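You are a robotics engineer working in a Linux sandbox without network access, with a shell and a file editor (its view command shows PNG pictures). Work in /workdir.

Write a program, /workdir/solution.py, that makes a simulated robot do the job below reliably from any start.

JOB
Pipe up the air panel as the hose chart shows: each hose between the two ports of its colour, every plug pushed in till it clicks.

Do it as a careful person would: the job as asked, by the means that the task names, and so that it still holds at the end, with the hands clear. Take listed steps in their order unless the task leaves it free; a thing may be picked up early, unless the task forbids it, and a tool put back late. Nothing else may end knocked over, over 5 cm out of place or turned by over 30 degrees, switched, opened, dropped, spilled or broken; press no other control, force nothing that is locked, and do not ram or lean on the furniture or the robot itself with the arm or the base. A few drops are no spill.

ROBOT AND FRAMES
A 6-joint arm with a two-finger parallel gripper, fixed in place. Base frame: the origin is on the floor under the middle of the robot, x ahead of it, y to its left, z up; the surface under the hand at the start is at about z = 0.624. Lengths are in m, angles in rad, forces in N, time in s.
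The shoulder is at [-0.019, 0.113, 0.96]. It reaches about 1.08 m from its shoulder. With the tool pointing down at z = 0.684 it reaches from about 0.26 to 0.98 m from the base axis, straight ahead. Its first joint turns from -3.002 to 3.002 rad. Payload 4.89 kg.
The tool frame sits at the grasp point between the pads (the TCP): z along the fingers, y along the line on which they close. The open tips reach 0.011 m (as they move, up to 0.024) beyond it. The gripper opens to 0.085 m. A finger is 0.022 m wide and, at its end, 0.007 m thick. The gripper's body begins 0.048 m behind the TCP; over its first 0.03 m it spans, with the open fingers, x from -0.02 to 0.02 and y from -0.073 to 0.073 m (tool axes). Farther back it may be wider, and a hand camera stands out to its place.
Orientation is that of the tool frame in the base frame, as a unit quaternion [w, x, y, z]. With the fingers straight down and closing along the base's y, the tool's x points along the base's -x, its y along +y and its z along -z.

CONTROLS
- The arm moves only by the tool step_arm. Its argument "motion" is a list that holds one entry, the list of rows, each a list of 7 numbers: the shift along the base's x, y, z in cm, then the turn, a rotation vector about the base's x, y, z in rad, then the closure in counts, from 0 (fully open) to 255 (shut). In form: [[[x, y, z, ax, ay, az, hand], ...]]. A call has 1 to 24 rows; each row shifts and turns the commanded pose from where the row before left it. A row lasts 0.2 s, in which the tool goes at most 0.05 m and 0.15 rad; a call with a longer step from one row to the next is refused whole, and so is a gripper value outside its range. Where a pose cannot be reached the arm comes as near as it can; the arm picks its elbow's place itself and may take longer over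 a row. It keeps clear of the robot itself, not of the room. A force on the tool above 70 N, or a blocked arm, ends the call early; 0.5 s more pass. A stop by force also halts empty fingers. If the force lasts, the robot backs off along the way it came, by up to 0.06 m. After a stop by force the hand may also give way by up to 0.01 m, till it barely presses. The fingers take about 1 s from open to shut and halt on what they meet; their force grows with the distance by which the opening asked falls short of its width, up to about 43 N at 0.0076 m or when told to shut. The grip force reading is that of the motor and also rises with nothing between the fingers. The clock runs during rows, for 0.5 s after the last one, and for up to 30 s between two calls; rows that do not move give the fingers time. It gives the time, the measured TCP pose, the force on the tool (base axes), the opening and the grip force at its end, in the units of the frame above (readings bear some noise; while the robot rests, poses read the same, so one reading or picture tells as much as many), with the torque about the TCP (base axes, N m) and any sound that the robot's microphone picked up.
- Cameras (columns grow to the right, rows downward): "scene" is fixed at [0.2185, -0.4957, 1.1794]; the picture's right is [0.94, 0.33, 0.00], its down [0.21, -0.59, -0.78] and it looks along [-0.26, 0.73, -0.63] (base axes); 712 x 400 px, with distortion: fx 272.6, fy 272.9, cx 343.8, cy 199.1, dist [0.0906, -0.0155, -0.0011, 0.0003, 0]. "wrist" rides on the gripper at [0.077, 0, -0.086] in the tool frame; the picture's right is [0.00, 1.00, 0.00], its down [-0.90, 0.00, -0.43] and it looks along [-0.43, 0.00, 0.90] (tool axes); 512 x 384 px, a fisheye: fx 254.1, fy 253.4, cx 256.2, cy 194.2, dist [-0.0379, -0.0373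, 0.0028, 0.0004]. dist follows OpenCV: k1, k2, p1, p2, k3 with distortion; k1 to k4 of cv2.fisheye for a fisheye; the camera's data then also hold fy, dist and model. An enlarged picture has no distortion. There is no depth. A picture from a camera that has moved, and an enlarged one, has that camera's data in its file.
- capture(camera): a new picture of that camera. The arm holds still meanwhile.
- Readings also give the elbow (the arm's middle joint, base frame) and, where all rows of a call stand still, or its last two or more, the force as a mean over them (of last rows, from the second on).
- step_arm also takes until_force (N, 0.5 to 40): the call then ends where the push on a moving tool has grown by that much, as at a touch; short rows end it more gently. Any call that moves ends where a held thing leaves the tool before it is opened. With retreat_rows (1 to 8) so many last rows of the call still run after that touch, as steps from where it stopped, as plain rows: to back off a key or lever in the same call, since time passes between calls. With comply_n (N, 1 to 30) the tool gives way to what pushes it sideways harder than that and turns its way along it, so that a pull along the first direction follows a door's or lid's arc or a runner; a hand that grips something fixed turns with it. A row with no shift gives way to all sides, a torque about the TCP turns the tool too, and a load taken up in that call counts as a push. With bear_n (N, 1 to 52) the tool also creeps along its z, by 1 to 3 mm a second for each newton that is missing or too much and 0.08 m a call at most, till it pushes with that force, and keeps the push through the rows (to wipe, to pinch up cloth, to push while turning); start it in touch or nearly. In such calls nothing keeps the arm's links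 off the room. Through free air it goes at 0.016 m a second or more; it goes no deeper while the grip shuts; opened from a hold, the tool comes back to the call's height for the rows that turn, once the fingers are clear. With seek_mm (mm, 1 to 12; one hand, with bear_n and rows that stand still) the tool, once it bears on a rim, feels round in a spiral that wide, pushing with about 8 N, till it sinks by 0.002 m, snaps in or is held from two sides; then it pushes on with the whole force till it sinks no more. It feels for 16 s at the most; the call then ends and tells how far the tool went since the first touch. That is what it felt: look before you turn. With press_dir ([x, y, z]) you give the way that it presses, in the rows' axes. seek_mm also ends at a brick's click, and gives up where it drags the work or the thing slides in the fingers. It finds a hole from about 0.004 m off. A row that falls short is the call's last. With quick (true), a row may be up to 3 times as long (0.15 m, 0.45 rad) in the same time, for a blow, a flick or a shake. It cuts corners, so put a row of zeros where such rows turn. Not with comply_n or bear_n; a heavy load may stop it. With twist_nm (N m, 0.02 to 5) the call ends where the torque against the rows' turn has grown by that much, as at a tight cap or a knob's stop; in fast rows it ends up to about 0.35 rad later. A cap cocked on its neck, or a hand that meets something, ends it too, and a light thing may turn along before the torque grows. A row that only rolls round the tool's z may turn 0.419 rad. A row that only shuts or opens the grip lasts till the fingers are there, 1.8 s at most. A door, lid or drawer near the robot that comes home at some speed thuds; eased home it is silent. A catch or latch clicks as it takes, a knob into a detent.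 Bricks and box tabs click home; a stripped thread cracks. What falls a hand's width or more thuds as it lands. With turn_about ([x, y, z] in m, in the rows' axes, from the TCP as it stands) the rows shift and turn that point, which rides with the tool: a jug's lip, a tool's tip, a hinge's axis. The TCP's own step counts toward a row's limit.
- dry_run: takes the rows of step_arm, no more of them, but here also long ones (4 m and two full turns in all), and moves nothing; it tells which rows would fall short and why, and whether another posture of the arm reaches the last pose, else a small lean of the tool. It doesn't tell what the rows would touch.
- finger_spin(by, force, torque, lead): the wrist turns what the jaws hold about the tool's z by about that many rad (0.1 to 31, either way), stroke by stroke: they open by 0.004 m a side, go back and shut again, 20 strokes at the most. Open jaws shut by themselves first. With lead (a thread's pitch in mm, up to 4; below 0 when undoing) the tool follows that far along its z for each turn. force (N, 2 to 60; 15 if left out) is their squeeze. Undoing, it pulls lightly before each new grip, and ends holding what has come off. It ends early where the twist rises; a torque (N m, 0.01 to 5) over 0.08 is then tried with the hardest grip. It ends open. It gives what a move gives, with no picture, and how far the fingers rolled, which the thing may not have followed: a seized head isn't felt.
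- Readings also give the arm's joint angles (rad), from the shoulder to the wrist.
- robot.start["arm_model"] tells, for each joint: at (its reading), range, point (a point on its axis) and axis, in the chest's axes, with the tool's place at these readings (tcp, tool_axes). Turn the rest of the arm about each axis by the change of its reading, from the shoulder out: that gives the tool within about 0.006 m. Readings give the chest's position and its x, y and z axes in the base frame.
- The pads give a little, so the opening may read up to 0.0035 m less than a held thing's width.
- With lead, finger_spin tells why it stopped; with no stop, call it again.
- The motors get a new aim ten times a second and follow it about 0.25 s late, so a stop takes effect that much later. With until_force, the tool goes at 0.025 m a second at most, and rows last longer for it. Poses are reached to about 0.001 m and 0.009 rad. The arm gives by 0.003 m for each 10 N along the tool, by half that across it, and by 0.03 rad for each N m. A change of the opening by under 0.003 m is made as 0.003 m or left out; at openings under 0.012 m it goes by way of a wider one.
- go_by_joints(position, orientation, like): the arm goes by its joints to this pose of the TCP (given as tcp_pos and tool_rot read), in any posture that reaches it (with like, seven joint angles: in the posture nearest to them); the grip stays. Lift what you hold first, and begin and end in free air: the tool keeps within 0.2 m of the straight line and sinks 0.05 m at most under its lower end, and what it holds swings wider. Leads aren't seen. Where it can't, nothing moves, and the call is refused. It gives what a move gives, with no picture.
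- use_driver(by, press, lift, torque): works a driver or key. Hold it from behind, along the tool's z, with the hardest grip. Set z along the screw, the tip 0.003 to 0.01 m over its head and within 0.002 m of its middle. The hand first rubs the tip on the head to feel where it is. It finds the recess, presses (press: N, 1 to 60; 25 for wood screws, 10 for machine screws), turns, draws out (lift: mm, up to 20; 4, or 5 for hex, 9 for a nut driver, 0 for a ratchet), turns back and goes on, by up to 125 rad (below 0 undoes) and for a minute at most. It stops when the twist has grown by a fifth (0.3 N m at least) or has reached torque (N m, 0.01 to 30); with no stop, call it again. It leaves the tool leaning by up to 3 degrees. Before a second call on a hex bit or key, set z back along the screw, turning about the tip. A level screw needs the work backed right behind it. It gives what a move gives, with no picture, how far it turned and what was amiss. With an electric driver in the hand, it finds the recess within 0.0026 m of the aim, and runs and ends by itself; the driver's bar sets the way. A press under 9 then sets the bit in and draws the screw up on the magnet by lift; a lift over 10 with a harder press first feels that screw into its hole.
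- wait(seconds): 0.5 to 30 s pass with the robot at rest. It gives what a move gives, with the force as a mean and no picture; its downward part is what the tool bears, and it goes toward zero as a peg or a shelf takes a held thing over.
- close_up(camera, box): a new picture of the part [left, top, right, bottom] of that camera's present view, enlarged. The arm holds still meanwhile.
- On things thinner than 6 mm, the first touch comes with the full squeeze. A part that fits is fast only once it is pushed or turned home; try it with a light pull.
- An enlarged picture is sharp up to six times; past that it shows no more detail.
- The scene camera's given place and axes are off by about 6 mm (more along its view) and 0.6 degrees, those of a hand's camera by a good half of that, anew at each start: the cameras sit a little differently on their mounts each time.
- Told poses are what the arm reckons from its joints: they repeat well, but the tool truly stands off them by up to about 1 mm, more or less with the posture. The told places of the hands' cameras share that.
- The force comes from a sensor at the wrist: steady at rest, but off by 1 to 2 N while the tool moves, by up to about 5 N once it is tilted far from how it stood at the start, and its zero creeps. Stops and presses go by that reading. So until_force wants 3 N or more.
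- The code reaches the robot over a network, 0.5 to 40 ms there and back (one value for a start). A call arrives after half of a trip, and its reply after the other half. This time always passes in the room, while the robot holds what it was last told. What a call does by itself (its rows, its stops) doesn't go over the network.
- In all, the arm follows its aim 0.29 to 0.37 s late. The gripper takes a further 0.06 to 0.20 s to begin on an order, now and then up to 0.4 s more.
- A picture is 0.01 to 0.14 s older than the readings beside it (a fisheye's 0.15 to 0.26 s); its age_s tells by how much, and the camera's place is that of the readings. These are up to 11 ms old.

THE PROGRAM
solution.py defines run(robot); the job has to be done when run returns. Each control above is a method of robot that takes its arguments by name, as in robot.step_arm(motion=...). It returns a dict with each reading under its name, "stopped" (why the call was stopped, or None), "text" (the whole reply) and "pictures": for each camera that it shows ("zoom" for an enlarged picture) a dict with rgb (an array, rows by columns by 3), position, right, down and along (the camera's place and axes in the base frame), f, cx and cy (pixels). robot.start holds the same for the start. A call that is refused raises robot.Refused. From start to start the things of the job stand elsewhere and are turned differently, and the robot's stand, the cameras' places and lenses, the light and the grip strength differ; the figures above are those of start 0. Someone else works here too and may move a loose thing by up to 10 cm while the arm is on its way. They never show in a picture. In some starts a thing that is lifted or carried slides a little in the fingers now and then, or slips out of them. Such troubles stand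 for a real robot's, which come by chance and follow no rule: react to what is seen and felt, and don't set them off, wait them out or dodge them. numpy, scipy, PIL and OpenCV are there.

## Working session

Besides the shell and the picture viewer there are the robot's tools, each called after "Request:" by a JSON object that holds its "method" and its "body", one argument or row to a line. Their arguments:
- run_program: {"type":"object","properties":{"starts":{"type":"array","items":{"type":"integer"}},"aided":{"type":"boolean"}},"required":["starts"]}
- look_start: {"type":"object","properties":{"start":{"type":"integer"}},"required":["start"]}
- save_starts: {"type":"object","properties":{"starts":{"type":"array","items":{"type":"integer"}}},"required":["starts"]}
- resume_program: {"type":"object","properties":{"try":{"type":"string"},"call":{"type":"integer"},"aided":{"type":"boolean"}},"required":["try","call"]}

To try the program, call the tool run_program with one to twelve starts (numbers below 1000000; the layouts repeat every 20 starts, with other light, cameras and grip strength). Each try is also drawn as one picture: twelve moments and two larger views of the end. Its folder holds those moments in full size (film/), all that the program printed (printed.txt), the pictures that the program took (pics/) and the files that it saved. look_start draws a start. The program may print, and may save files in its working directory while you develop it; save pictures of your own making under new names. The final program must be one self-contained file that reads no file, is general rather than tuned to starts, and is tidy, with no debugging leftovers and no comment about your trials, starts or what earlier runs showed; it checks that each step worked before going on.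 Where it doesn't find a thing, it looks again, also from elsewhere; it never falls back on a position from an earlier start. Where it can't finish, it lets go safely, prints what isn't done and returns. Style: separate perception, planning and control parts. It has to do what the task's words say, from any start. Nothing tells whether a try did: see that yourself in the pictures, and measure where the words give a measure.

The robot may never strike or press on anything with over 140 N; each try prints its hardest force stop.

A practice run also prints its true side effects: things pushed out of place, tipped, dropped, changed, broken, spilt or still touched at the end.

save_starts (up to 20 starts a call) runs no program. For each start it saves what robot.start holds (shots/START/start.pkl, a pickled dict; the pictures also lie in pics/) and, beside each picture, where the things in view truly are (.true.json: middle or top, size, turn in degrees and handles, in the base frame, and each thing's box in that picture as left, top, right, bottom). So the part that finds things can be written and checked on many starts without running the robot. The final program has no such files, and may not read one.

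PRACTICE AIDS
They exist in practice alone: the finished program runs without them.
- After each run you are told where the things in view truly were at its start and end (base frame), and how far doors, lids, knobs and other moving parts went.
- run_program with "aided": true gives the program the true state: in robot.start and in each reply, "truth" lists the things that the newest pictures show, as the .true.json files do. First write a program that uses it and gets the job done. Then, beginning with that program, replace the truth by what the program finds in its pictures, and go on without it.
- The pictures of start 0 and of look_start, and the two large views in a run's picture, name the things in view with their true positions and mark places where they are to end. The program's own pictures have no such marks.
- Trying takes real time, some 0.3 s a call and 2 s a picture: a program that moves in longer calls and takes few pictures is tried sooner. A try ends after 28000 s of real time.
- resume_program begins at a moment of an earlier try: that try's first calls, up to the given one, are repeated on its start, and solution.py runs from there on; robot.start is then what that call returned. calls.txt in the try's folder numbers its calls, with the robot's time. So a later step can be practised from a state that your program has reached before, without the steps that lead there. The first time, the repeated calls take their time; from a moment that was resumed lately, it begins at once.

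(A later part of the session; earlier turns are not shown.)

Request:
{"method": "run_program", "body": {
  "starts": [0],
  "aided": true
}}

```text
start 0: the program ran to its end; ended at 20 s after 37 calls; force stops 0; side effects: none; picture: runs/003_start0/film.png
truly, at the start (base frame, m): yellow hose middle [0.205, 0.537, 0.628]; yellow plug middle [0.31, 0.625, 0.631], turned -64.0 degrees; yellow plug middle [0.339, 0.567, 0.631], turned -64.0 degrees; blue hose middle [0.323, 0.455, 0.628]; blue plug middle [0.41, 0.561, 0.631], turned -53.0 degrees; blue plug middle [0.448, 0.51, 0.631], turned -53.0 degrees; green hose middle [0.396, 0.385, 0.628]; green plug middle [0.495, 0.48, 0.631], turned -59.0 degrees; green plug middle [0.528, 0.425, 0.631], turned -59.0 degrees; black hose middle [0.52, 0.284, 0.628]; black plug middle [0.592, 0.4, 0.631], turned -45.0 degrees; black plug middle [0.637, 0.355, 0.631], turned -45.0 degrees; red hose middle [0.617, 0.193, 0.63]; red plug middle [0.686, 0.308, 0.631], turned -44.0 degrees; red plug middle [0.719, 0.281, 0.631], turned -36.0 degrees; orange hose middle [0.602, 0.124, 0.629]
truly, at the end (base frame, m): yellow hose middle [0.205, 0.537, 0.628]; yellow plug middle [0.31, 0.625, 0.631], turned -64.0 degrees; yellow plug middle [0.339, 0.567, 0.631], turned -64.0 degrees; blue hose middle [0.323, 0.455, 0.628]; blue plug middle [0.41, 0.561, 0.631], turned -53.0 degrees; blue plug middle [0.448, 0.51, 0.631], turned -53.0 degrees; green hose middle [0.396, 0.385, 0.628]; green plug middle [0.495, 0.48, 0.631], turned -59.0 degrees; green plug middle [0.528, 0.425, 0.631], turned -59.0 degrees; black hose middle [0.52, 0.284, 0.628]; black plug middle [0.592, 0.4, 0.631], turned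 -45.0 degrees; black plug middle [0.637, 0.355, 0.631], turned -45.0 degrees; red hose middle [0.617, 0.193, 0.63]; red plug middle [0.686, 0.308, 0.631], turned -44.0 degrees; red plug middle [0.719, 0.281, 0.631], turned -36.0 degrees; orange hose middle [0.602, 0.124, 0.629]
584 ]), 'f': 958.0, 'cx': 256.7, 'cy': 362.4, 'age_s': 0.209, 'rgb': (512, 512, 3)}
0.98567795753479 clock: 18.1
tcp_pos: [0.7069, 0.3912, 0.7595]
tool_rot: [0.0, -0.359, 0.933, -0.001]
ft_force: [-0.4, 0.2, 0.7]
mean force: [-0.28, 0.12, 0.18]
wrist_torque: [-0.03, -0.05, 0.02]
width: 0.0851
grasp_force: 0.1
joint angles: [0.367, 0.878, 0.0, 1.321, 2.199, 1.573, -0.368]
elbow: [0.363, 0.124, 1.232]
joints allow a turn about the tool's z of: [3.316, -2.618]
chest position: [-0.0, -0.0001, 0.9599]
chest axes: [[1.0, 0.0, 0.0], [0.0, 1.0, 0.0], [0.0, 0.0, 1.0]] []
cap 0.8628950119018555 taken ['stopped', 'text', 'taken', 'truth', 'pictures']
zoom 0.48093605041503906 1.55 times; it has an f, cx and cy of its own {'position': array([0.6505, 0.3395, 0.8456]), 'right': array([-0.671 ,  0.7415, -0.0016]), 'down': array([0.6689, 0.6062, 0.4301]), 'along': array([ 0.3199,  0.2876, -0.9028]), 'f': 393.9, 'cx': 256.4, 'cy': 339.3, 'age_s': 0.202, 'rgb': (512, 512, 3)}
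zoom 0.48342347145080566 3.77 times; it has an f, cx and cy of its own {'position': array([0.6505, 0.3395, 0.8456]), 'right': array([-0.671 ,  0.7415, -0.0016]), 'down': array([0.6689, 0.6062, 0.4302]), 'along': array([ 0.3199,  0.2876, -0.9028]), 'f': 958.0, 'cx': 256.7, 'cy': 362.4, 'age_s': 0.198, 'rgb': (512, 512, 3)}
1.0661463737487793 clock: 20.2
tcp_pos: [0.5487, 0.4459, 0.6796]
tool_rot: [0.0, -0.27, 0.963, 0.0]
ft_force: [-0.1, 0.6, 0.4]
mean force: [-0.28, 0.41, 0.2]
wrist_torque: [-0.08, -0.01, 0.01]
width: 0.0851
grasp_force: 0.0
joint angles: [0.536, 0.85, 0.0, 1.67, 2.52, 1.571, -0.01]
elbow: [0.331, 0.169, 1.2403]
joints allow a turn about the tool's z of: [2.967, -2.967]
chest position: [-0.0, -0.0001, 0.9599]
chest axes: [[1.0, 0.0, 0.0], [0.0, 1.0, 0.0], [0.0, 0.0, 1.0]] []
cap 0.5860090255737305 taken ['stopped', 'text', 'taken', 'truth', 'pictures']
zoom 0.5393426418304443 1.55 times; it has an f, cx and cy of its own {'position': array([0.4835, 0.4054, 0.7656]), 'right': array([-0.5196,  0.8544,  0.    ]), 'down': array([0.7712, 0.469 , 0.4304]), 'along': array([ 0.3677,  0.2237, -0.9026]), 'f': 393.9, 'cx': 256.4, 'cy': 339.3, 'age_s': 0.225, 'rgb': (512, 512, 3)}
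zoom 0.5190651416778564 3.69 times; it has an f, cx and cy of its own {'position': array([0.4836, 0.4054, 0.7656]), 'right': array([-0.5196,  0.8544,  0.    ]), 'down': array([0.7712, 0.469 , 0.4304]), 'along': array([ 0.3676,  0.2237, -0.9027]), 'f': 937.1, 'cx': 256.9, 'cy': 441.3, 'age_s': 0.221, 'rgb': (512, 512, 3)}
```

```bash
cd /workdir; ls runs/003_start0 runs/003_start0/pics; head -40 runs/003_start0/calls.txt; cat > tmp/mm.py <<'E'
import sys, cv2, numpy as np
def mont(files,out,cols=3,size=512):
    ims=[]
    for f in files:
        im=cv2.imread(f) if isinstance(f,str) else f
        s=size/max(im.shape[:2]); im=cv2.resize(im,None,fx=s,fy=s,interpolation=cv2.INTER_AREA if s<1 else cv2.INTER_CUBIC)
        if isinstance(f,str): cv2.putText(im,f.split('/')[-1][:-4],(5,15),0,0.5,(255,0,255),1)
        ims.append(im)
    H=max(i.shape[0] for i in ims); W=max(i.shape[1] for i in ims)
    ims=[np.pad(i,((0,H-i.shape[0]),(0,W-i.shape[1]),(0,0))) for i in ims]
    while len(ims)%cols: ims.append(np.zeros_like(ims[0]))
    cv2.imwrite(out,np.vstack([np.hstack(ims[i:i+cols]) for i in range(0,len(ims),cols)]))
if __name__=='__main__':
    mont(sys.argv[4:],sys.argv[1],int(sys.argv[2]),int(sys.argv[3]))
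E
F=(runs/003_start0/pics/*.png); python3 tmp/mm.py tmp/a.png 3 512 ${F[@]:2:9}; python3 tmp/mm.py tmp/b.png 3 512 ${F[@]:11:9};  python3 tmp/mm.py tmp/c.png 3 512 ${F[@]:20:9}
```

```text
runs/003_start0:
calls.txt
film
film.png
out.pkl
pics
printed.txt
solution.py

runs/003_start0/pics:
000_scene.json
000_scene.png
000_wrist.json
000_wrist.png
002_wrist.json
002_wrist.png
003_zoom.json
003_zoom.png
005_wrist.json
005_wrist.png
006_zoom.json
006_zoom.png
009_wrist.json
009_wrist.png
010_zoom.json
010_zoom.png
012_wrist.json
012_wrist.png
013_zoom.json
013_zoom.png
014_zoom.json
014_zoom.png
016_wrist.json
016_wrist.png
017_zoom.json
017_zoom.png
018_zoom.json
018_zoom.png
021_wrist.json
021_wrist.png
022_zoom.json
022_zoom.png
023_zoom.json
023_zoom.png
025_wrist.json
025_wrist.png
026_zoom.json
026_zoom.png
027_zoom.json
027_zoom.png
029_wrist.json
029_wrist.png
030_zoom.json
030_zoom.png
031_zoom.json
031_zoom.png
034_wrist.json
034_wrist.png
035_zoom.json
035_zoom.png
036_zoom.json
036_zoom.png
038_wrist.json
038_wrist.png
039_zoom.json
039_zoom.png
040_zoom.json
040_zoom.png
1 2.3 s step_arm
2 2.3 s capture
3 2.4 s close_up
4 4.2 s step_arm
5 4.2 s capture
6 4.2 s close_up
7 6.0 s step_arm
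8 6.1 s capture
9 6.1 s close_up
10 8.3 s step_arm
11 8.3 s capture
12 8.3 s close_up
13 8.4 s close_up
14 10.2 s step_arm
15 10.2 s capture
16 10.2 s close_up
17 10.3 s close_up
18 12.3 s step_arm
19 12.3 s capture
20 12.3 s close_up
21 12.4 s close_up
22 14.2 s step_arm
23 14.2 s capture
24 14.2 s close_up
25 14.2 s close_up
26 16.3 s step_arm
27 16.3 s capture
28 16.3 s close_up
29 16.3 s close_up
30 18.1 s step_arm
31 18.2 s capture
32 18.2 s close_up
33 18.2 s close_up
34 20.2 s step_arm
35 20.3 s capture
36 20.3 s close_up
37 20.3 s close_up
```

View /workdir/tmp/a.png

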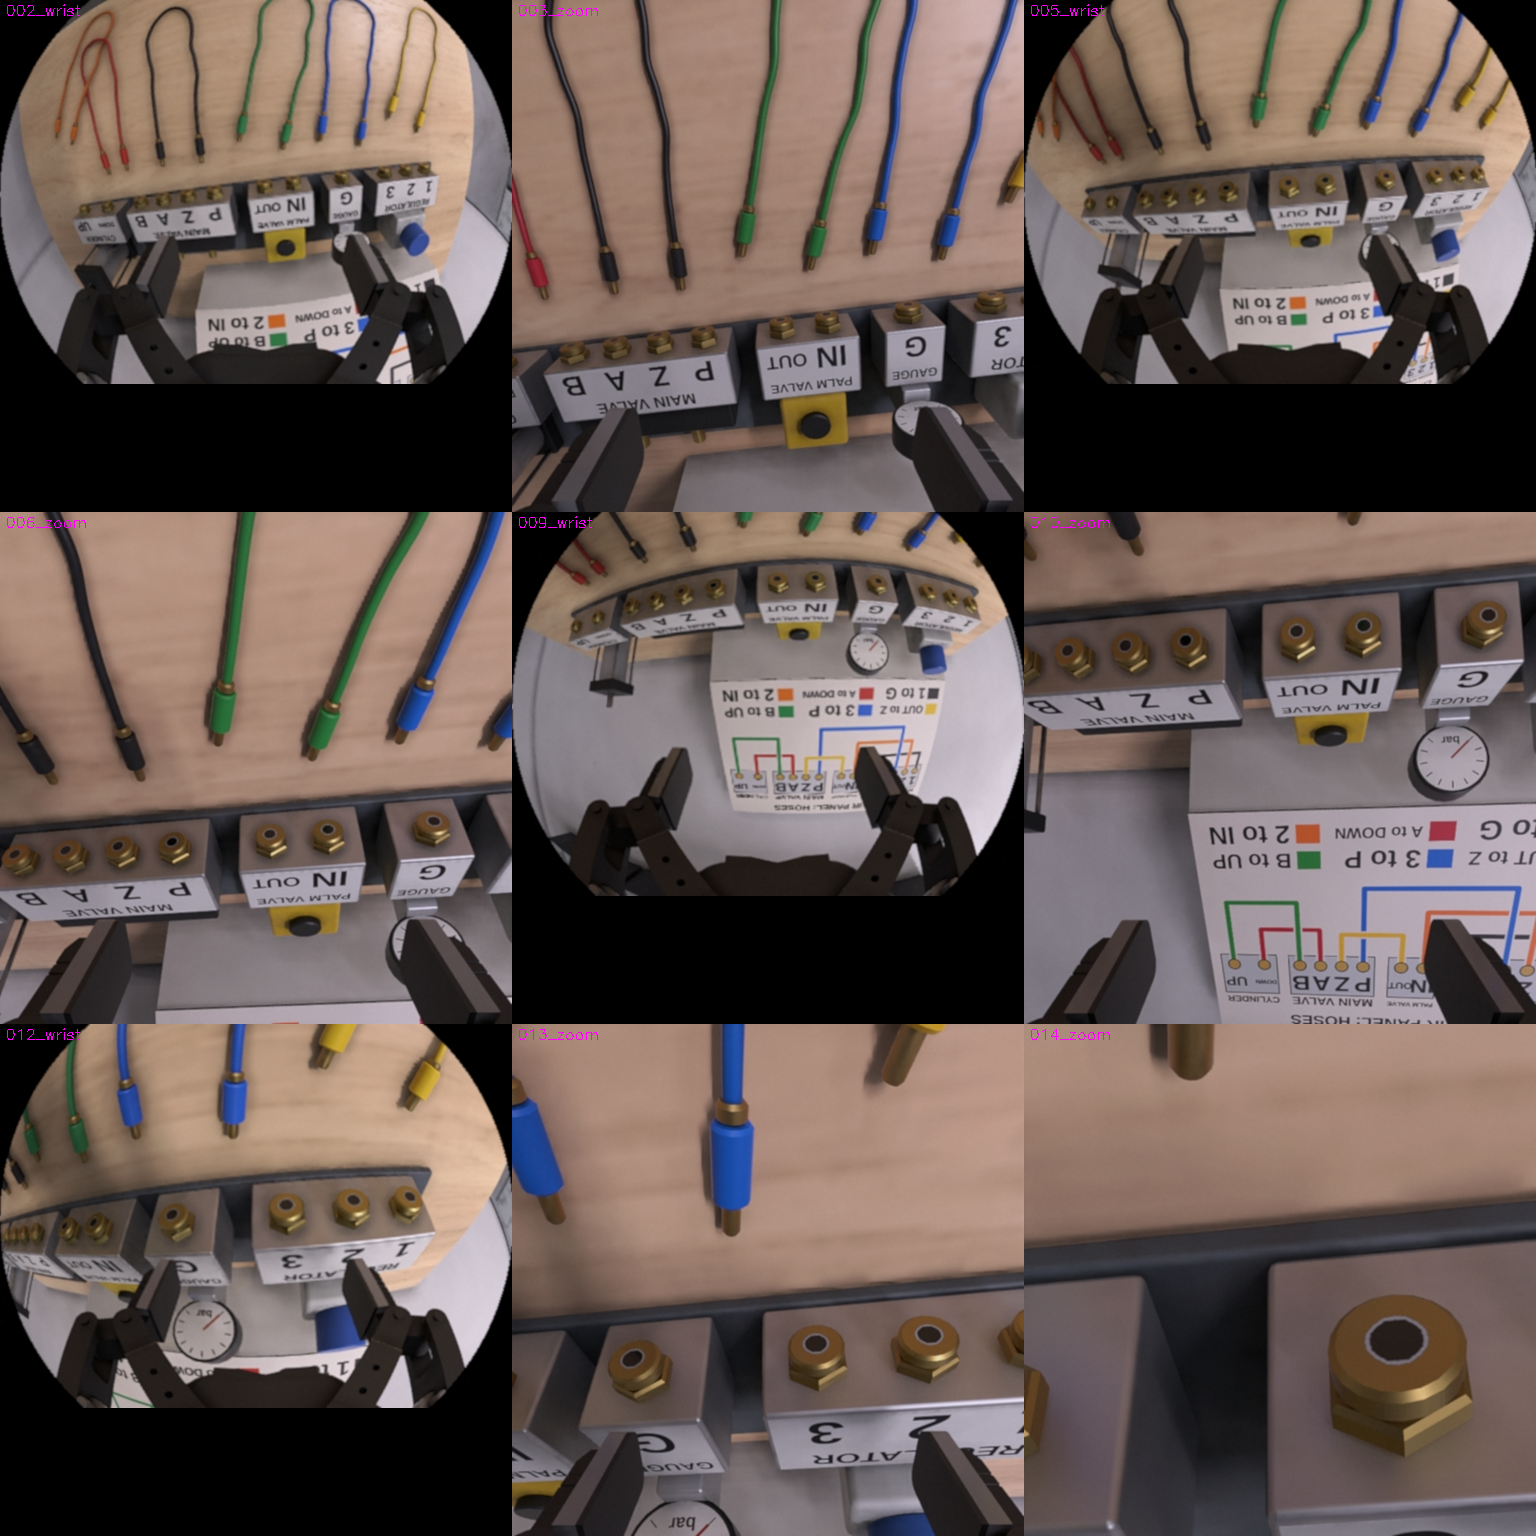

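View /workdir/tmp/b.png

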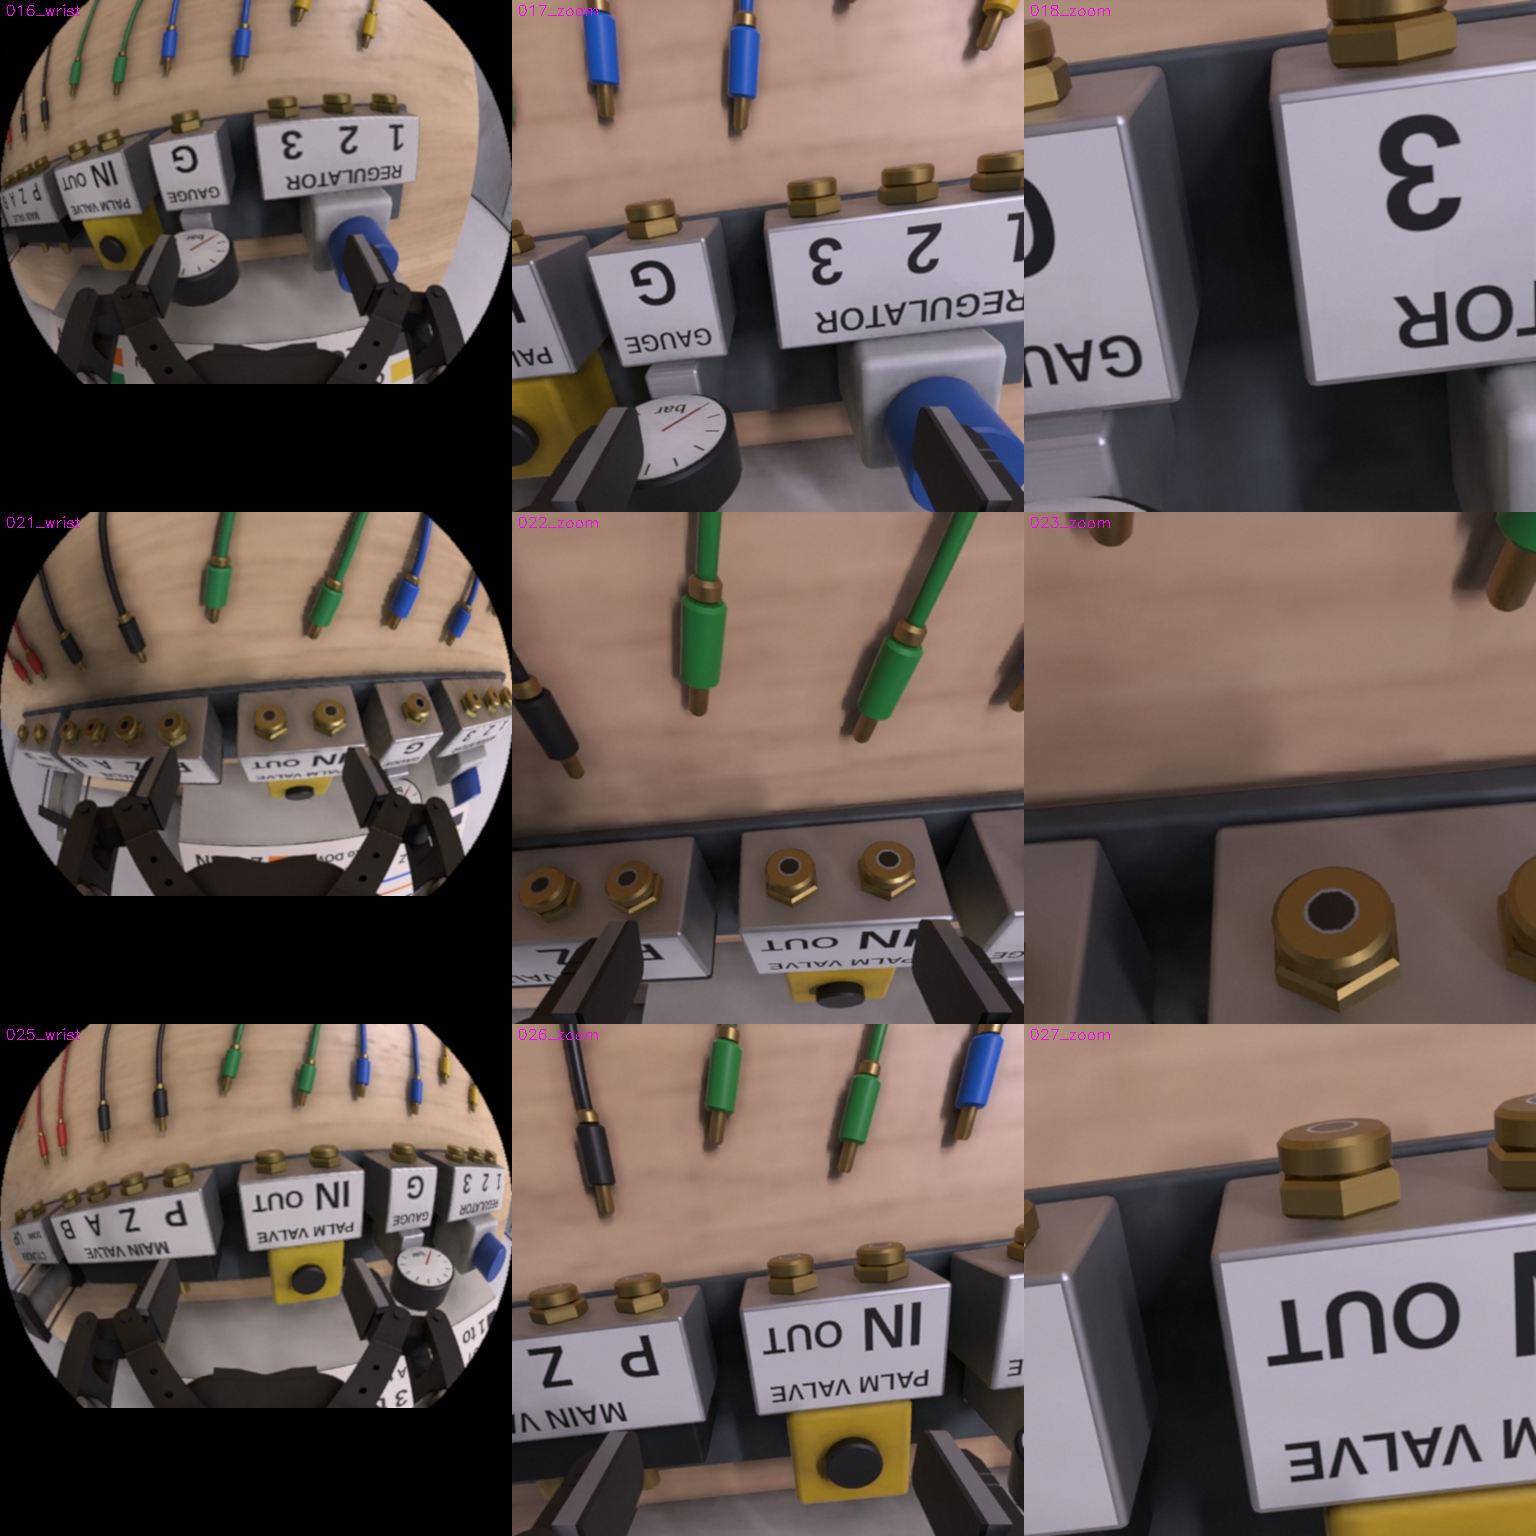

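View /workdir/tmp/c.png

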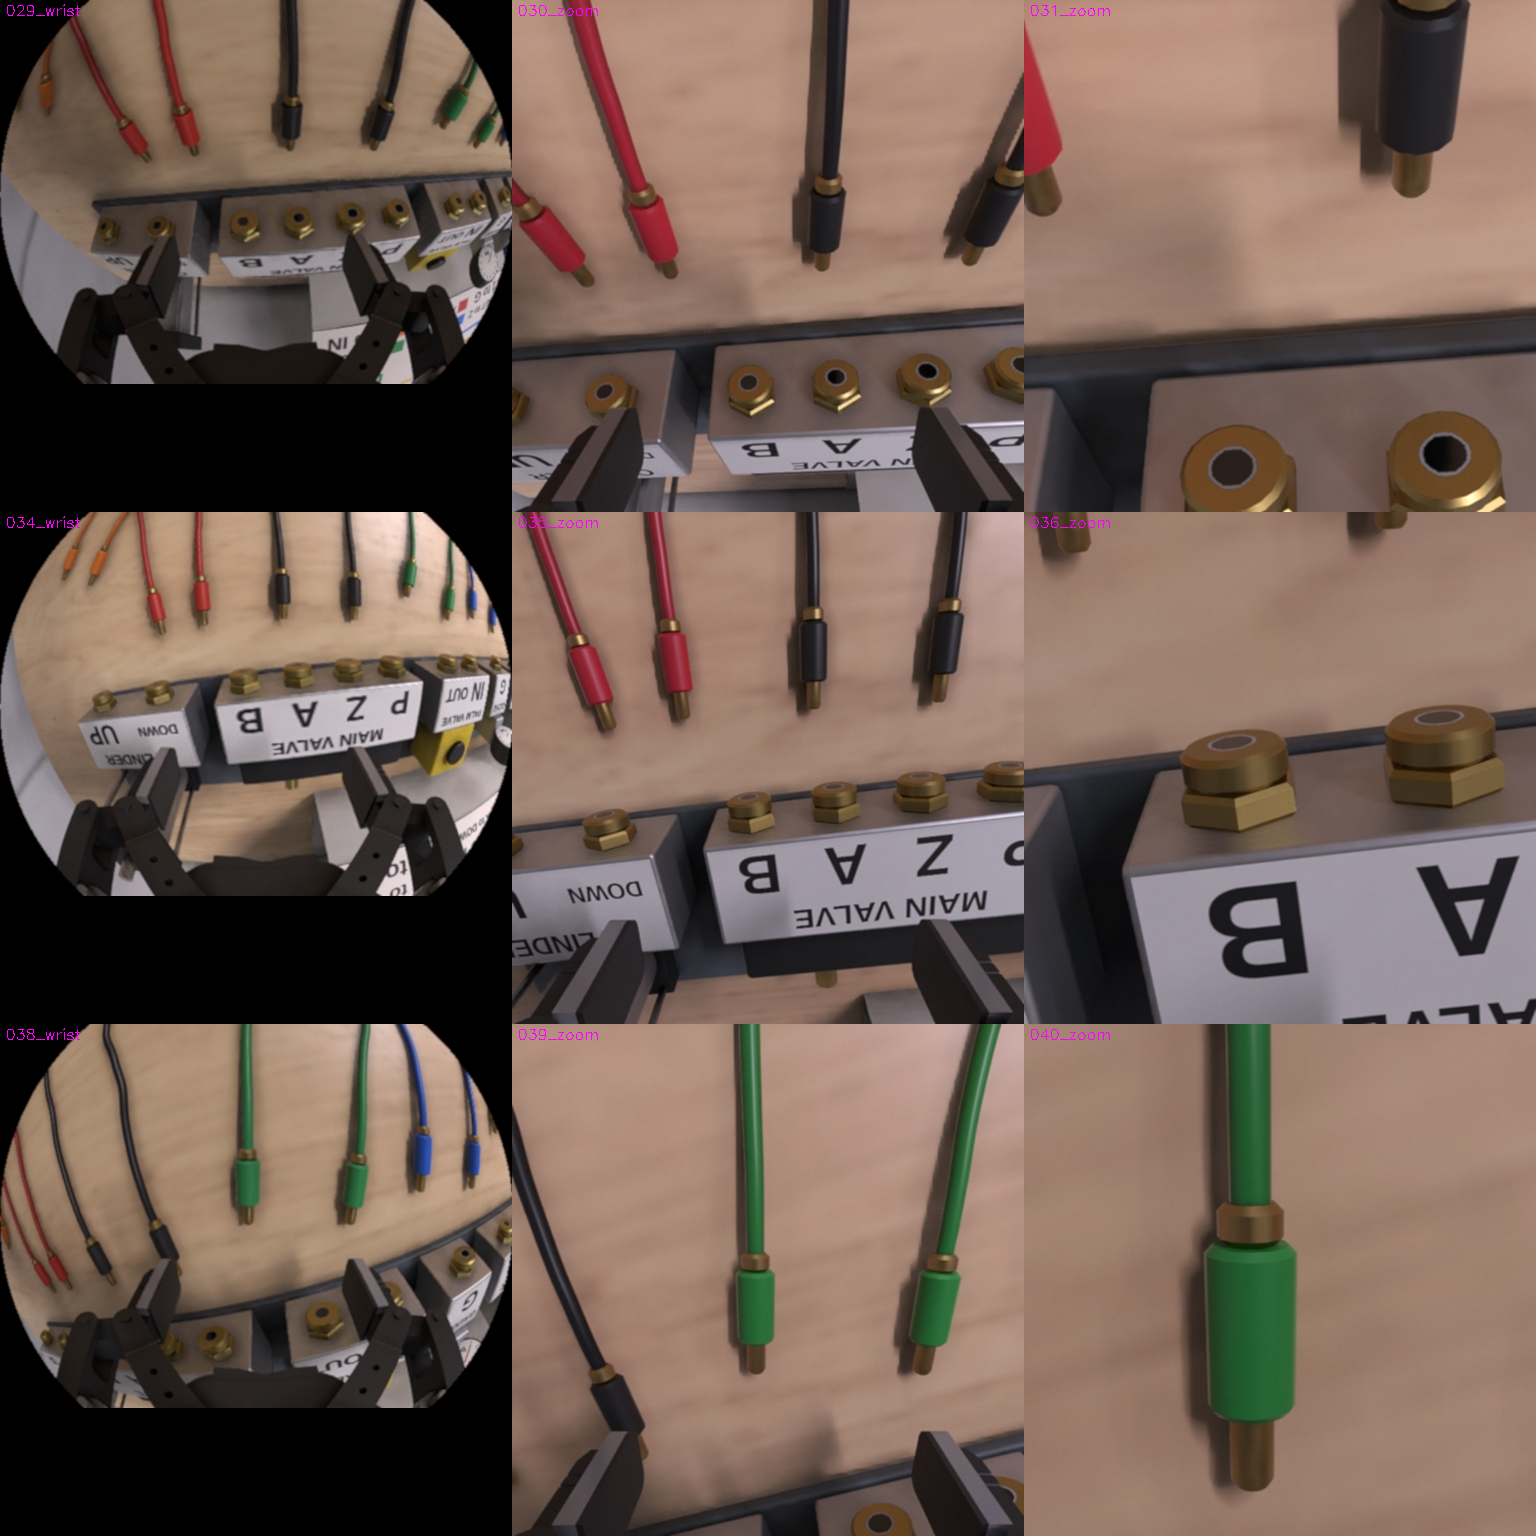

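```bash
cd /workdir; cat > tmp/cam.py <<'E'
import numpy as np, cv2, json
class Cam:
    def __init__(s,p):
        s.p=np.array(p['position'],float); s.R=np.array([p['right'],p['down'],p['along']],float).T
        u,_,v=np.linalg.svd(s.R); s.R=u@v
        s.K=np.array([[p['f'],0,p['cx']],[0,p.get('fy',p['f']),p['cy']],[0,0,1.]]); s.model=p.get('model'); s.dist=np.array(p.get('dist',[0]*5),float)
        s.rgb=p.get('rgb')
    def rays(s,uv):
        uv=np.array(uv,float).reshape(-1,1,2)
        if s.model=='fisheye': x=cv2.fisheye.undistortPoints(uv,s.K,s.dist)
        else: x=cv2.undistortPoints(uv,s.K,s.dist)
        d=np.c_[x.reshape(-1,2),np.ones(len(x))]@s.R.T
        return d/np.linalg.norm(d,axis=1,keepdims=True)
    def proj(s,P):
        X=(np.array(P,float).reshape(-1,3)-s.p)@s.R
        if s.model=='fisheye': return cv2.fisheye.projectPoints(X.reshape(-1,1,3),np.zeros(3),np.zeros(3),s.K,s.dist)[0].reshape(-1,2)
        return cv2.projectPoints(X,np.zeros(3),np.zeros(3),s.K,s.dist)[0].reshape(-1,2)
    def onz(s,uv,z):
        d=s.rays(uv); return s.p+d*((z-s.p[2])/d[:,2:3])
def load(f):
    p=json.load(open(f+'.json')); p['rgb']=cv2.imread(f+'.png')[:,:,::-1]; return Cam(p)
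def tri(obs):
    A=np.zeros((3,3));b=np.zeros(3)
    for c,uv in obs:
        d=c.rays(uv)[0]; M=np.eye(3)-np.outer(d,d); A+=M;b+=M@c.p
    P=np.linalg.solve(A,b); return P,[np.round(c.proj(P)[0]-uv,1) for c,uv in obs]
E
cat > tmp/t1.py <<'E'
import sys; sys.path.insert(0,'tmp')
from cam import *
np.set_printoptions(precision=4,suppress=True)
L=lambda n: load('runs/003_start0/pics/'+n)
obs={'3':[('014_zoom',(372,316)),('013_zoom',(304,319)),('017_zoom',(300,180)),('003_zoom',(478,296))],
'2':[('013_zoom',(417,311)),('017_zoom',(396,167))],
'1':[('012_wrist',(410,174)),('017_zoom',(489,156))],
'G':[('013_zoom',(120,335)),('017_zoom',(138,203)),('010_zoom',(465,103)),('006_zoom',(433,311))],
'IN':[('022_zoom',(376,347)),('026_zoom',(369,221)),('010_zoom',(340,114)),('006_zoom',(328,318))],
'OUT':[('022_zoom',(277,353)),('027_zoom',(309,103)),('010_zoom',(272,119)),('006_zoom',(269,322)),('023_zoom',(307,399))],
'P':[('022_zoom',(114,366)),('026_zoom',(126,252)),('010_zoom',(162,128)),('006_zoom',(171,330)),('030_zoom',(508,363))],
'Z':[('022_zoom',(28,373)),('035_zoom',(410,264)),('030_zoom',(415,371)),('006_zoom',(118,334))],
'A':[('031_zoom',(420,453)),('036_zoom',(415,205)),('006_zoom',(66,339))],
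'B':[('031_zoom',(208,467)),('036_zoom',(208,230)),('006_zoom',(14,342))],
'DOWN':[('030_zoom',(92,391)),('035_zoom',(91,301))],
'UP':[('029_wrist',(103,227)),('034_wrist',(101,181))]}
P={}
for k,o in obs.items():
    P[k],e=tri([(L(n),uv) for n,uv in o]); print(k,P[k],e)
X=np.array([P[k] for k in ['1','2','3','G','IN','OUT','P','Z','A','B','DOWN','UP']]); c=X.mean(0); u=np.linalg.svd(X-c)[2][0]
print(u,np.degrees(np.arctan2(u[1],u[0]))); s=(X-c)@u; print(s,np.diff(s)); print((X-c)@np.array([-u[1],u[0],0]))
c=L('040_zoom')
for nm,uv in dict(tip=(229,466),sl_l=(184,300),sl_r=(273,300),stem_l=(206,420),stem_r=(250,420),back_l=(182,226),front_l=(185,384),fer_l=(193,195),fer_r=(260,195),hose_l=(203,100),hose_r=(247,100)).items(): print(nm,c.onz(uv,0.631))
E
python3 tmp/t1.py; python3 - <<'E'
import json,numpy as np
for s in range(20):
    T=json.load(open(f'/workdir/shots/{s}/pics/000_scene.true.json'))['things']
    P=[t for t in T if 'plug' in t['name']]
    C=np.array([t['centre'] for t in P]); D=np.linalg.norm(C[:,None]-C[None],axis=2)+np.eye(len(C))
    print(s,[int(t['yaw']) for t in P],[t['tilt'] for t in P],np.round((C[:,2]-C[:,2].min())*1000).astype(int),C[:,2].min(),np.round(np.sort(D.min(1))[:4]*1000), np.round(C.mean(0),2))
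E
```

```text
3 [0.4196 0.612  0.6681] [array([ 1.3, -2.2]), array([0.3, 0.3]), array([-0.9, -0.7]), array([0.1, 0.6])]
2 [0.3895 0.6383 0.6681] [array([0., 0.]), array([-0.,  0.])]
1 [0.3602 0.664  0.6679] [array([-1.8, -0.2]), array([ 3.5, -1.3])]
G [0.4727 0.5668 0.6689] [array([2.3, 0.9]), array([-1.9, -0.4]), array([-0.7,  0.1]), array([ 0.5, -0.6])]
IN [0.525  0.5202 0.6693] [array([0.5, 1.5]), array([0.3, 0.2]), array([-0.1, -1.3]), array([-0.3,  0. ])]
OUT [0.5554 0.4941 0.6687] [array([-0.3,  1.7]), array([-0.9,  0.2]), array([ 0.5, -1.5]), array([ 0.2, -0. ]), array([-0.9,  0.8])]
P [0.6088 0.4489 0.668 ] [array([ 0.7, -0.2]), array([-2.3,  1.5]), array([-0.4, -1.7]), array([ 0.5, -0.6]), array([1.6, 1.7])]
Z [0.6384 0.4226 0.6687] [array([-0.7, -0.4]), array([-0.1,  1.2]), array([1.1, 0.1]), array([-0.3, -0.3])]
A [0.6688 0.3965 0.6689] [array([1.9, 1.2]), array([1.1, 3.3]), array([-1., -1.])]
B [0.6987 0.3701 0.669 ] [array([ 1.3, -0.1]), array([-0.1,  1.1]), array([-0.4, -0.2])]
DOWN [0.7507 0.324  0.6693] [array([ 0.1, -0. ]), array([-0.1, -0. ])]
UP [0.7947 0.2855 0.6703] [array([ 0.4, -0.1]), array([-0.4, -0.1])]
[ 0.7547 -0.6561  0.0027] -41.004393853760355
[-0.2826 -0.2437 -0.2037 -0.134  -0.0639 -0.0239  0.0461  0.0857  0.1258
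  0.1656  0.2351  0.2936] [0.039  0.04   0.0697 0.0701 0.04   0.07   0.0396 0.0401 0.0399 0.0695
 0.0585]
[-0.     -0.0002 -0.0004  0.0004 -0.0004 -0.0002  0.0008  0.0003  0.0005
  0.0002 -0.0004 -0.0006]
tip [[0.5445 0.4372 0.631 ]]
sl_l [[0.5242 0.4174 0.631 ]]
sl_r [[0.5173 0.4287 0.631 ]]
stem_l [[0.5394 0.43   0.631 ]]
stem_r [[0.5358 0.4359 0.631 ]]
back_l [[0.5148 0.4118 0.631 ]]
front_l [[0.5358 0.4242 0.631 ]]
fer_l [[0.5102 0.411  0.631 ]]
fer_r [[0.5052 0.4191 0.631 ]]
hose_l [[0.4984 0.4059 0.631 ]]
hose_r [[0.4953 0.411  0.631 ]]
0 [-64, -64, -53, -53, -59, -59, -45, -45, -44, -36] [90, 90, 90, 90, 90, 90, 90, 90, 90, 90] [0 0 0 0 0 0 0 0 0 0] 0.631 [43. 43. 56. 56.] [0.52 0.45 0.63]
1 [-49, -49, -17, -17, 157, 105, -39, -29, -21, -17] [90, 90, 90, 90, 95, 90, 90, 90, 90, 90] [0 0 0 0 2 0 0 0 0 0] 0.62 [44. 44. 45. 51.] [0.42 0.62 0.62]
2 [-65, -65, -13, -10, -34, -28, -41, -41, -48, -36] [90, 90, 90, 90, 86, 90, 90, 90, 90, 90] [0 0 0 0 1 0 0 0 0 0] 0.622 [18. 18. 50. 50.] [0.55 0.58 0.62]
3 [-11, -11, -27, -27, -39, -35, -57, -56, -29, -29] [90, 90, 90, 90, 90, 90, 87, 90, 90, 90] [0 0 0 0 0 0 1 0 0 0] 0.624 [49. 49. 54. 54.] [0.41 0.55 0.62]
4 [-65, -65, -61, -74, -43, -46, -20, -23, 131, 95] [90, 90, 90, 88, 90, 90, 90, 90, 89, 88] [0 0 0 0 0 0 0 0 0 0] 0.629 [48. 48. 57. 57.] [0.4  0.49 0.63]
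5 [-21, -17, 153, 113, -22, -6, 143, 92, -59, -59] [90, 90, 90, 96, 90, 90, 90, 95, 90, 90] [0 0 0 2 0 0 0 2 0 0] 0.628 [15. 15. 39. 39.] [0.46 0.43 0.63]
6 [-50, -50, -40, -56, -30, -34, 142, 133, -79, -65] [90, 90, 90, 90, 90, 90, 92, 90, 90, 90] [0 0 0 0 0 0 0 0 0 0] 0.621 [32. 32. 37. 37.] [0.51 0.39 0.62]
7 [-15, -15, 157, 119, -50, -50, -58, -57, -41, -39] [90, 90, 95, 90, 90, 90, 90, 90, 90, 88] [0 0 2 0 0 0 0 0 0 0] 0.619 [52. 52. 54. 54.] [0.39 0.52 0.62]
8 [-67, -67, -55, -55, -41, -36, -55, -55, -47, -47] [90, 90, 90, 90, 90, 87, 90, 90, 90, 90] [0 0 0 0 0 0 0 0 0 0] 0.627 [43. 43. 53. 53.] [0.43 0.45 0.63]
9 [-32, -33, -35, -30, -78, -66, -18, -13, -42, -30] [90, 90, 90, 90, 89, 90, 90, 87, 90, 86] [0 0 0 0 0 0 0 1 0 1] 0.626 [26. 26. 32. 32.] [0.4  0.59 0.63]
10 [-22, -27, -86, -76, -67, -67, -42, -42, -80, -78] [90, 90, 85, 90, 90, 90, 90, 89, 90, 90] [0 0 1 0 0 0 0 0 0 0] 0.62 [35. 35. 53. 53.] [0.52 0.51 0.62]
11 [2, -18, -53, -52, -74, -76, -41, -41, -29, -24] [90, 86, 90, 90, 90, 91, 90, 90, 90, 90] [0 1 3 0 0 0 0 0 0 0] 0.625 [45. 45. 53. 53.] [0.53 0.46 0.63]
12 [-44, -44, -24, -24, -35, -32, 142, 102, -26, -16] [90, 90, 90, 90, 90, 90, 90, 96, 90, 90] [0 0 0 0 0 0 0 2 0 0] 0.632 [36. 36. 56. 56.] [0.51 0.63 0.63]
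13 [-61, -61, -35, -35, -27, -27, -40, -40, -19, -19] [90, 90, 90, 90, 90, 90, 90, 90, 90, 90] [0 0 0 0 0 0 0 0 0 0] 0.624 [61. 61. 64. 64.] [0.53 0.59 0.62]
14 [-60, -60, -45, -45, -45, -46, -68, -55, -43, -43] [90, 90, 90, 90, 90, 88, 90, 90, 90, 90] [0 0 0 0 0 0 0 0 0 0] 0.635 [22. 22. 49. 49.] [0.5  0.39 0.63]
15 [-46, -46, -61, -72, -41, -41, -65, -65, -34, -36] [90, 90, 90, 86, 90, 90, 90, 90, 90, 89] [0 0 0 0 0 0 0 0 0 0] 0.62 [56. 56. 64. 64.] [0.62 0.44 0.62]
16 [-65, -65, -63, -63, -53, -52, -59, -59, -34, -33] [90, 90, 90, 90, 90, 90, 90, 90, 90, 90] [0 0 0 0 0 0 0 0 0 0] 0.629 [43. 43. 62. 62.] [0.52 0.34 0.63]
17 [-31, -35, -52, -52, -28, -21, -59, -58, -31, -31] [90, 90, 90, 90, 90, 86, 90, 90, 90, 90] [0 0 0 0 0 0 0 0 0 0] 0.624 [52. 52. 54. 54.] [0.47 0.45 0.62]
18 [-64, -64, -44, -43, -31, -31, -41, -41, -36, -37] [90, 90, 90, 90, 90, 90, 90, 90, 90, 90] [0 0 0 0 0 0 0 0 0 0] 0.617 [44. 44. 64. 64.] [0.45 0.54 0.62]
19 [-68, -66, -56, -58, -51, -51, -52, -52, -39, -39] [90, 90, 90, 90, 90, 90, 90, 90, 90, 90] [0 0 0 0 0 0 0 0 0 0] 0.637 [53. 53. 61. 61.] [0.42 0.53 0.64]
```

```bash
cd /workdir; python3 -c "import torch" ; python3 -c "import sklearn"; python3 -c "import skimage";  python3 -c "import matplotlib"; python3 -c "import numba"; which gcc; free -g; cat > tmp/base.py <<'E'
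import numpy as np, pickle, time
from scipy.spatial.transform import Rotation as Rot
np.set_printoptions(precision=4,suppress=True)
def R_of(q): return Rot.from_quat([q[1],q[2],q[3],q[0]]).as_matrix()
def down(yaw,pitch=0):
    R0=np.diag([-1.,1,-1])
    return Rot.from_euler('z',yaw).as_matrix()@Rot.from_euler('y',-pitch).as_matrix()@R0
Z=np.array([0,0,1.])
class Arm:
    def __init__(s,robot):
        s.r=robot; s.last=robot.start; s.p=np.array(s.last['tcp_pos']); s.R=R_of(s.last['tool_rot']); s.h=0
    def show(s,tag=''):
        L=s.last
        print(tag,{k:v for k,v in L.items() if k not in('text','pictures','truth','chest axes','chest position','elbow','joint angles','tool_rot') and not k.startswith('joints')})
    def move(s,p=None,R=None,h=None,step=0.04,rest=2,tag='',**k):
        if h is not None: s.h=h
        if p is None: p=s.p
        if R is None: R=s.R
        d=np.array(p)-s.p; rv=Rot.from_matrix(R@s.R.T).as_rotvec()
        n=int(max(1,np.ceil(np.linalg.norm(d)/step),np.ceil(np.linalg.norm(rv)/0.13)))
        rows=[[*(d/n*100),*(rv/n),s.h]]*n+[[0]*6+[s.h]]*rest
        for i in range(0,len(rows),24):
            s.last=s.r.step_arm(motion=[[list(map(float,r)) for r in rows[i:i+24]]],**k)
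            if s.last['stopped']: break
        s.show(tag+' aim '+str(np.array(p)))
        s.p=np.array(p,float); s.R=R
    def sync(s):
        s.p=np.array(s.last['tcp_pos'])
E
cat tmp/base.py - > solution.py <<'E'
def run(robot):
    a=Arm(robot)
    def shot(boxes=()):
        r=robot.capture(camera='wrist')
        for b in boxes: robot.close_up(camera='wrist',box=b)
        print([t for t in r['truth']['things'] if t['name']=='green plug'] if isinstance(r['truth'],dict) else [t for t in r['truth'] if t['name']=='green plug'])
    B=[[206,195,306,295]]
    yaw=np.radians(49); n=np.array([np.cos(yaw),np.sin(yaw),0]); u=np.array([n[1],-n[0],0])
    y=np.radians(31); d=np.array([np.cos(y),np.sin(y),0])
    c=np.array([0.528,0.425,0.631]); g=c-0.008*d
    a.move(g+0.07*Z,down(y))
    for h in (100,130,160,180,200,215,230,255,160):
        a.move(h=h,rest=0,tag='h%d'%h)
    shot(B)
    a.move(g+0.025*Z)
    a.move(g+0.01*Z,step=0.001,until_force=4,rest=0,tag='touch'); print(a.last['text'])
    a.sync(); a.move(tag='rest'); a.move(tag='rest')
    a.move(a.p+0.002*Z); shot(B)
    a.move(h=255,rest=0,tag='shut'); shot(B)
    a.move(a.p+0.08*Z); shot(B); robot.close_up(camera='scene',box=[440,100,640,250])
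    port=np.array([0.6987,0.3701,0.669])
    t=port+0.0175*Z
    a.move(t-0.06*n+0.04*Z,down(yaw))
    a.move(t-0.04*n); shot(B); robot.close_up(camera='scene',box=[480,100,680,250])
    for i in range(30):
        a.move(t-(0.032-0.001*i)*n,tag='in%d'%i)
        print('   s',(np.array(a.last['tcp_pos'])-port)@n,'F',np.array(a.last['mean force'])@n)
        if np.array(a.last['mean force'])@n<-50: break
    print(a.last['text'])
    shot(B)
    a.move(h=170,rest=0); a.move(a.p-0.01*n); shot(B); a.move(a.p+0.1*Z); shot(B);robot.close_up(camera='scene',box=[480,100,680,250])
E
```

```text
               total        used        free      shared  buff/cache   available
Mem:               3           0           3           0           0           3
Swap:              0           0           0Traceback (most recent call last):
  File "<string>", line 1, in <module>
    import torch
ModuleNotFoundError: No module named 'torch'
Traceback (most recent call last):
  File "<string>", line 1, in <module>
    import sklearn
ModuleNotFoundError: No module named 'sklearn'
Traceback (most recent call last):
  File "<string>", line 1, in <module>
    import skimage
ModuleNotFoundError: No module named 'skimage'
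Traceback (most recent call last):
  File "<string>", line 1, in <module>
    import matplotlib
ModuleNotFoundError: No module named 'matplotlib'
Traceback (most recent call last):
  File "<string>", line 1, in <module>
    import numba
ModuleNotFoundError: No module named 'numba'
which: no gcc in (/usr/local/sbin:/usr/local/bin:/usr/sbin:/usr/bin:/sbin:/bin)
```

Request:
{"method": "run_program", "body": {
  "starts": [0],
  "aided": true
}}

```text
start 0: the program ran to its end; ended at 68 s after 71 calls; force stops 0; side effects: none; picture: runs/004_start0/film.png
truly, at the start (base frame, m): yellow hose middle [0.205, 0.537, 0.628]; yellow plug middle [0.31, 0.625, 0.631], turned -64.0 degrees; yellow plug middle [0.339, 0.567, 0.631], turned -64.0 degrees; blue hose middle [0.323, 0.455, 0.628]; blue plug middle [0.41, 0.561, 0.631], turned -53.0 degrees; blue plug middle [0.448, 0.51, 0.631], turned -53.0 degrees; green hose middle [0.396, 0.385, 0.628]; green plug middle [0.495, 0.48, 0.631], turned -59.0 degrees; green plug middle [0.528, 0.425, 0.631], turned -59.0 degrees; black hose middle [0.52, 0.284, 0.628]; black plug middle [0.592, 0.4, 0.631], turned -45.0 degrees; black plug middle [0.637, 0.355, 0.631], turned -45.0 degrees; red hose middle [0.617, 0.193, 0.63]; red plug middle [0.686, 0.308, 0.631], turned -44.0 degrees; red plug middle [0.719, 0.281, 0.631], turned -36.0 degrees; orange hose middle [0.602, 0.124, 0.629]
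truly, at the end (base frame, m): yellow hose middle [0.205, 0.537, 0.628]; yellow plug middle [0.31, 0.625, 0.631], turned -64.0 degrees; yellow plug middle [0.339, 0.567, 0.631], turned -64.0 degrees; blue hose middle [0.323, 0.455, 0.628]; blue plug middle [0.41, 0.561, 0.631], turned -53.0 degrees; blue plug middle [0.448, 0.51, 0.631], turned -53.0 degrees; green hose middle [0.534, 0.306, 0.631]; green plug middle [0.507, 0.468, 0.631], turned -4.0 degrees; green plug middle [0.685, 0.36, 0.631], turned -53.0 degrees; black hose middle [0.52, 0.284, 0.628]; black plug middle [0.592, 0.4, 0.631], turned -45.0 degrees; black plug middle [0.637, 0.355, 0.631], turned -45.0 degrees; red hose middle [0.617, 0.193, 0.63]; red plug middle [0.686, 0.308, 0.631], turned -44.0 degrees; red plug middle [0.719, 0.281, 0.631], turned -36.0 degrees; orange hose middle [0.602, 0.124, 0.629]
33, -25.26, 1.95], 'wrist_torque': [-0.41, 0.41, 0.02], 'width': 0.0132, 'grasp_force': 42.7}
   s -0.014685308073904826 F -35.681939200756766
in29 aim [0.6967 0.3678 0.6865] {'stopped': None, 'clock': 63.2, 'tcp_pos': [0.69, 0.3596, 0.6832], 'ft_force': [-25.3, -24.8, 2.1], 'mean force': [-25.79, -24.98, 2.16], 'wrist_torque': [-0.42, 0.43, 0.03], 'width': 0.0132, 'grasp_force': 43.2}
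   s -0.013632164144556553 F -35.77240767163003
clock: 63.2
tcp_pos: [0.69, 0.3596, 0.6832]
tool_rot: [-0.018, -0.414, 0.91, -0.006]
ft_force: [-25.3, -24.8, 2.1]
mean force: [-25.79, -24.98, 2.16]
wrist_torque: [-0.42, 0.43, 0.03]
width: 0.0132
grasp_force: 43.2
joint angles: [0.339, 0.953, 0.0, 1.407, 2.323, 1.585, -0.515]
elbow: [0.384, 0.1209, 1.2059]
joints allow a turn about the tool's z of: [3.491, -2.443]
chest position: [-0.0006, -0.0004, 0.9599]
chest axes: [[1.0, 0.0, 0.0005], [0.0, 1.0, 0.0005], [-0.0005, -0.0005, 1.0]]
[{'name': 'green plug', 'centre': [0.504, 0.47, 0.631], 'size': [0.014, 0.014, 0.039], 'yaw': -4.0, 'tilt': 90, 'foot_top_z': [0.624, 0.638]}, {'name': 'green plug', 'centre': [0.685, 0.355, 0.667], 'size': [0.014, 0.014, 0.039], 'yaw': -41.0, 'tilt': 92, 'foot_top_z': [0.659, 0.675]}]
 aim [0.6967 0.3678 0.6865] {'stopped': None, 'clock': 64.9, 'tcp_pos': [0.6899, 0.3594, 0.6824], 'ft_force': [-0.8, 0.3, 0.2], 'mean force': [-0.62, 0.11, -0.22], 'wrist_torque': [-0.03, -0.13, 0.0], 'width': 0.0287, 'grasp_force': 0.1}
 aim [0.6902 0.3603 0.6865] {'stopped': None, 'clock': 66.1, 'tcp_pos': [0.6915, 0.3612, 0.6868], 'ft_force': [-0.4, -0.1, -0.5], 'mean force': [-0.21, 0.0, -0.17], 'wrist_torque': [0.02, -0.04, 0.0], 'width': 0.0287, 'grasp_force': 0.0}
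[{'name': 'green plug', 'centre': [0.507, 0.468, 0.631], 'size': [0.014, 0.014, 0.039], 'yaw': -4.0, 'tilt': 90, 'foot_top_z': [0.624, 0.639]}, {'name': 'green plug', 'centre': [0.685, 0.36, 0.631], 'size': [0.014, 0.014, 0.039], 'yaw': -53.0, 'tilt': 90, 'foot_top_z': [0.624, 0.638]}]
 aim [0.6902 0.3603 0.7865] {'stopped': None, 'clock': 67.7, 'tcp_pos': [0.6916, 0.3612, 0.786], 'ft_force': [0.3, -0.2, -0.7], 'mean force': [0.0, -0.08, -0.28], 'wrist_torque': [0.03, 0.05, 0.01], 'width': 0.0287, 'grasp_force': 0.1}
[{'name': 'green plug', 'centre': [0.507, 0.468, 0.631], 'size': [0.014, 0.014, 0.039], 'yaw': -4.0, 'tilt': 90, 'foot_top_z': [0.624, 0.639]}, {'name': 'green plug', 'centre': [0.685, 0.36, 0.631], 'size': [0.014, 0.014, 0.039], 'yaw': -53.0, 'tilt': 90, 'foot_top_z': [0.624, 0.638]}]
```

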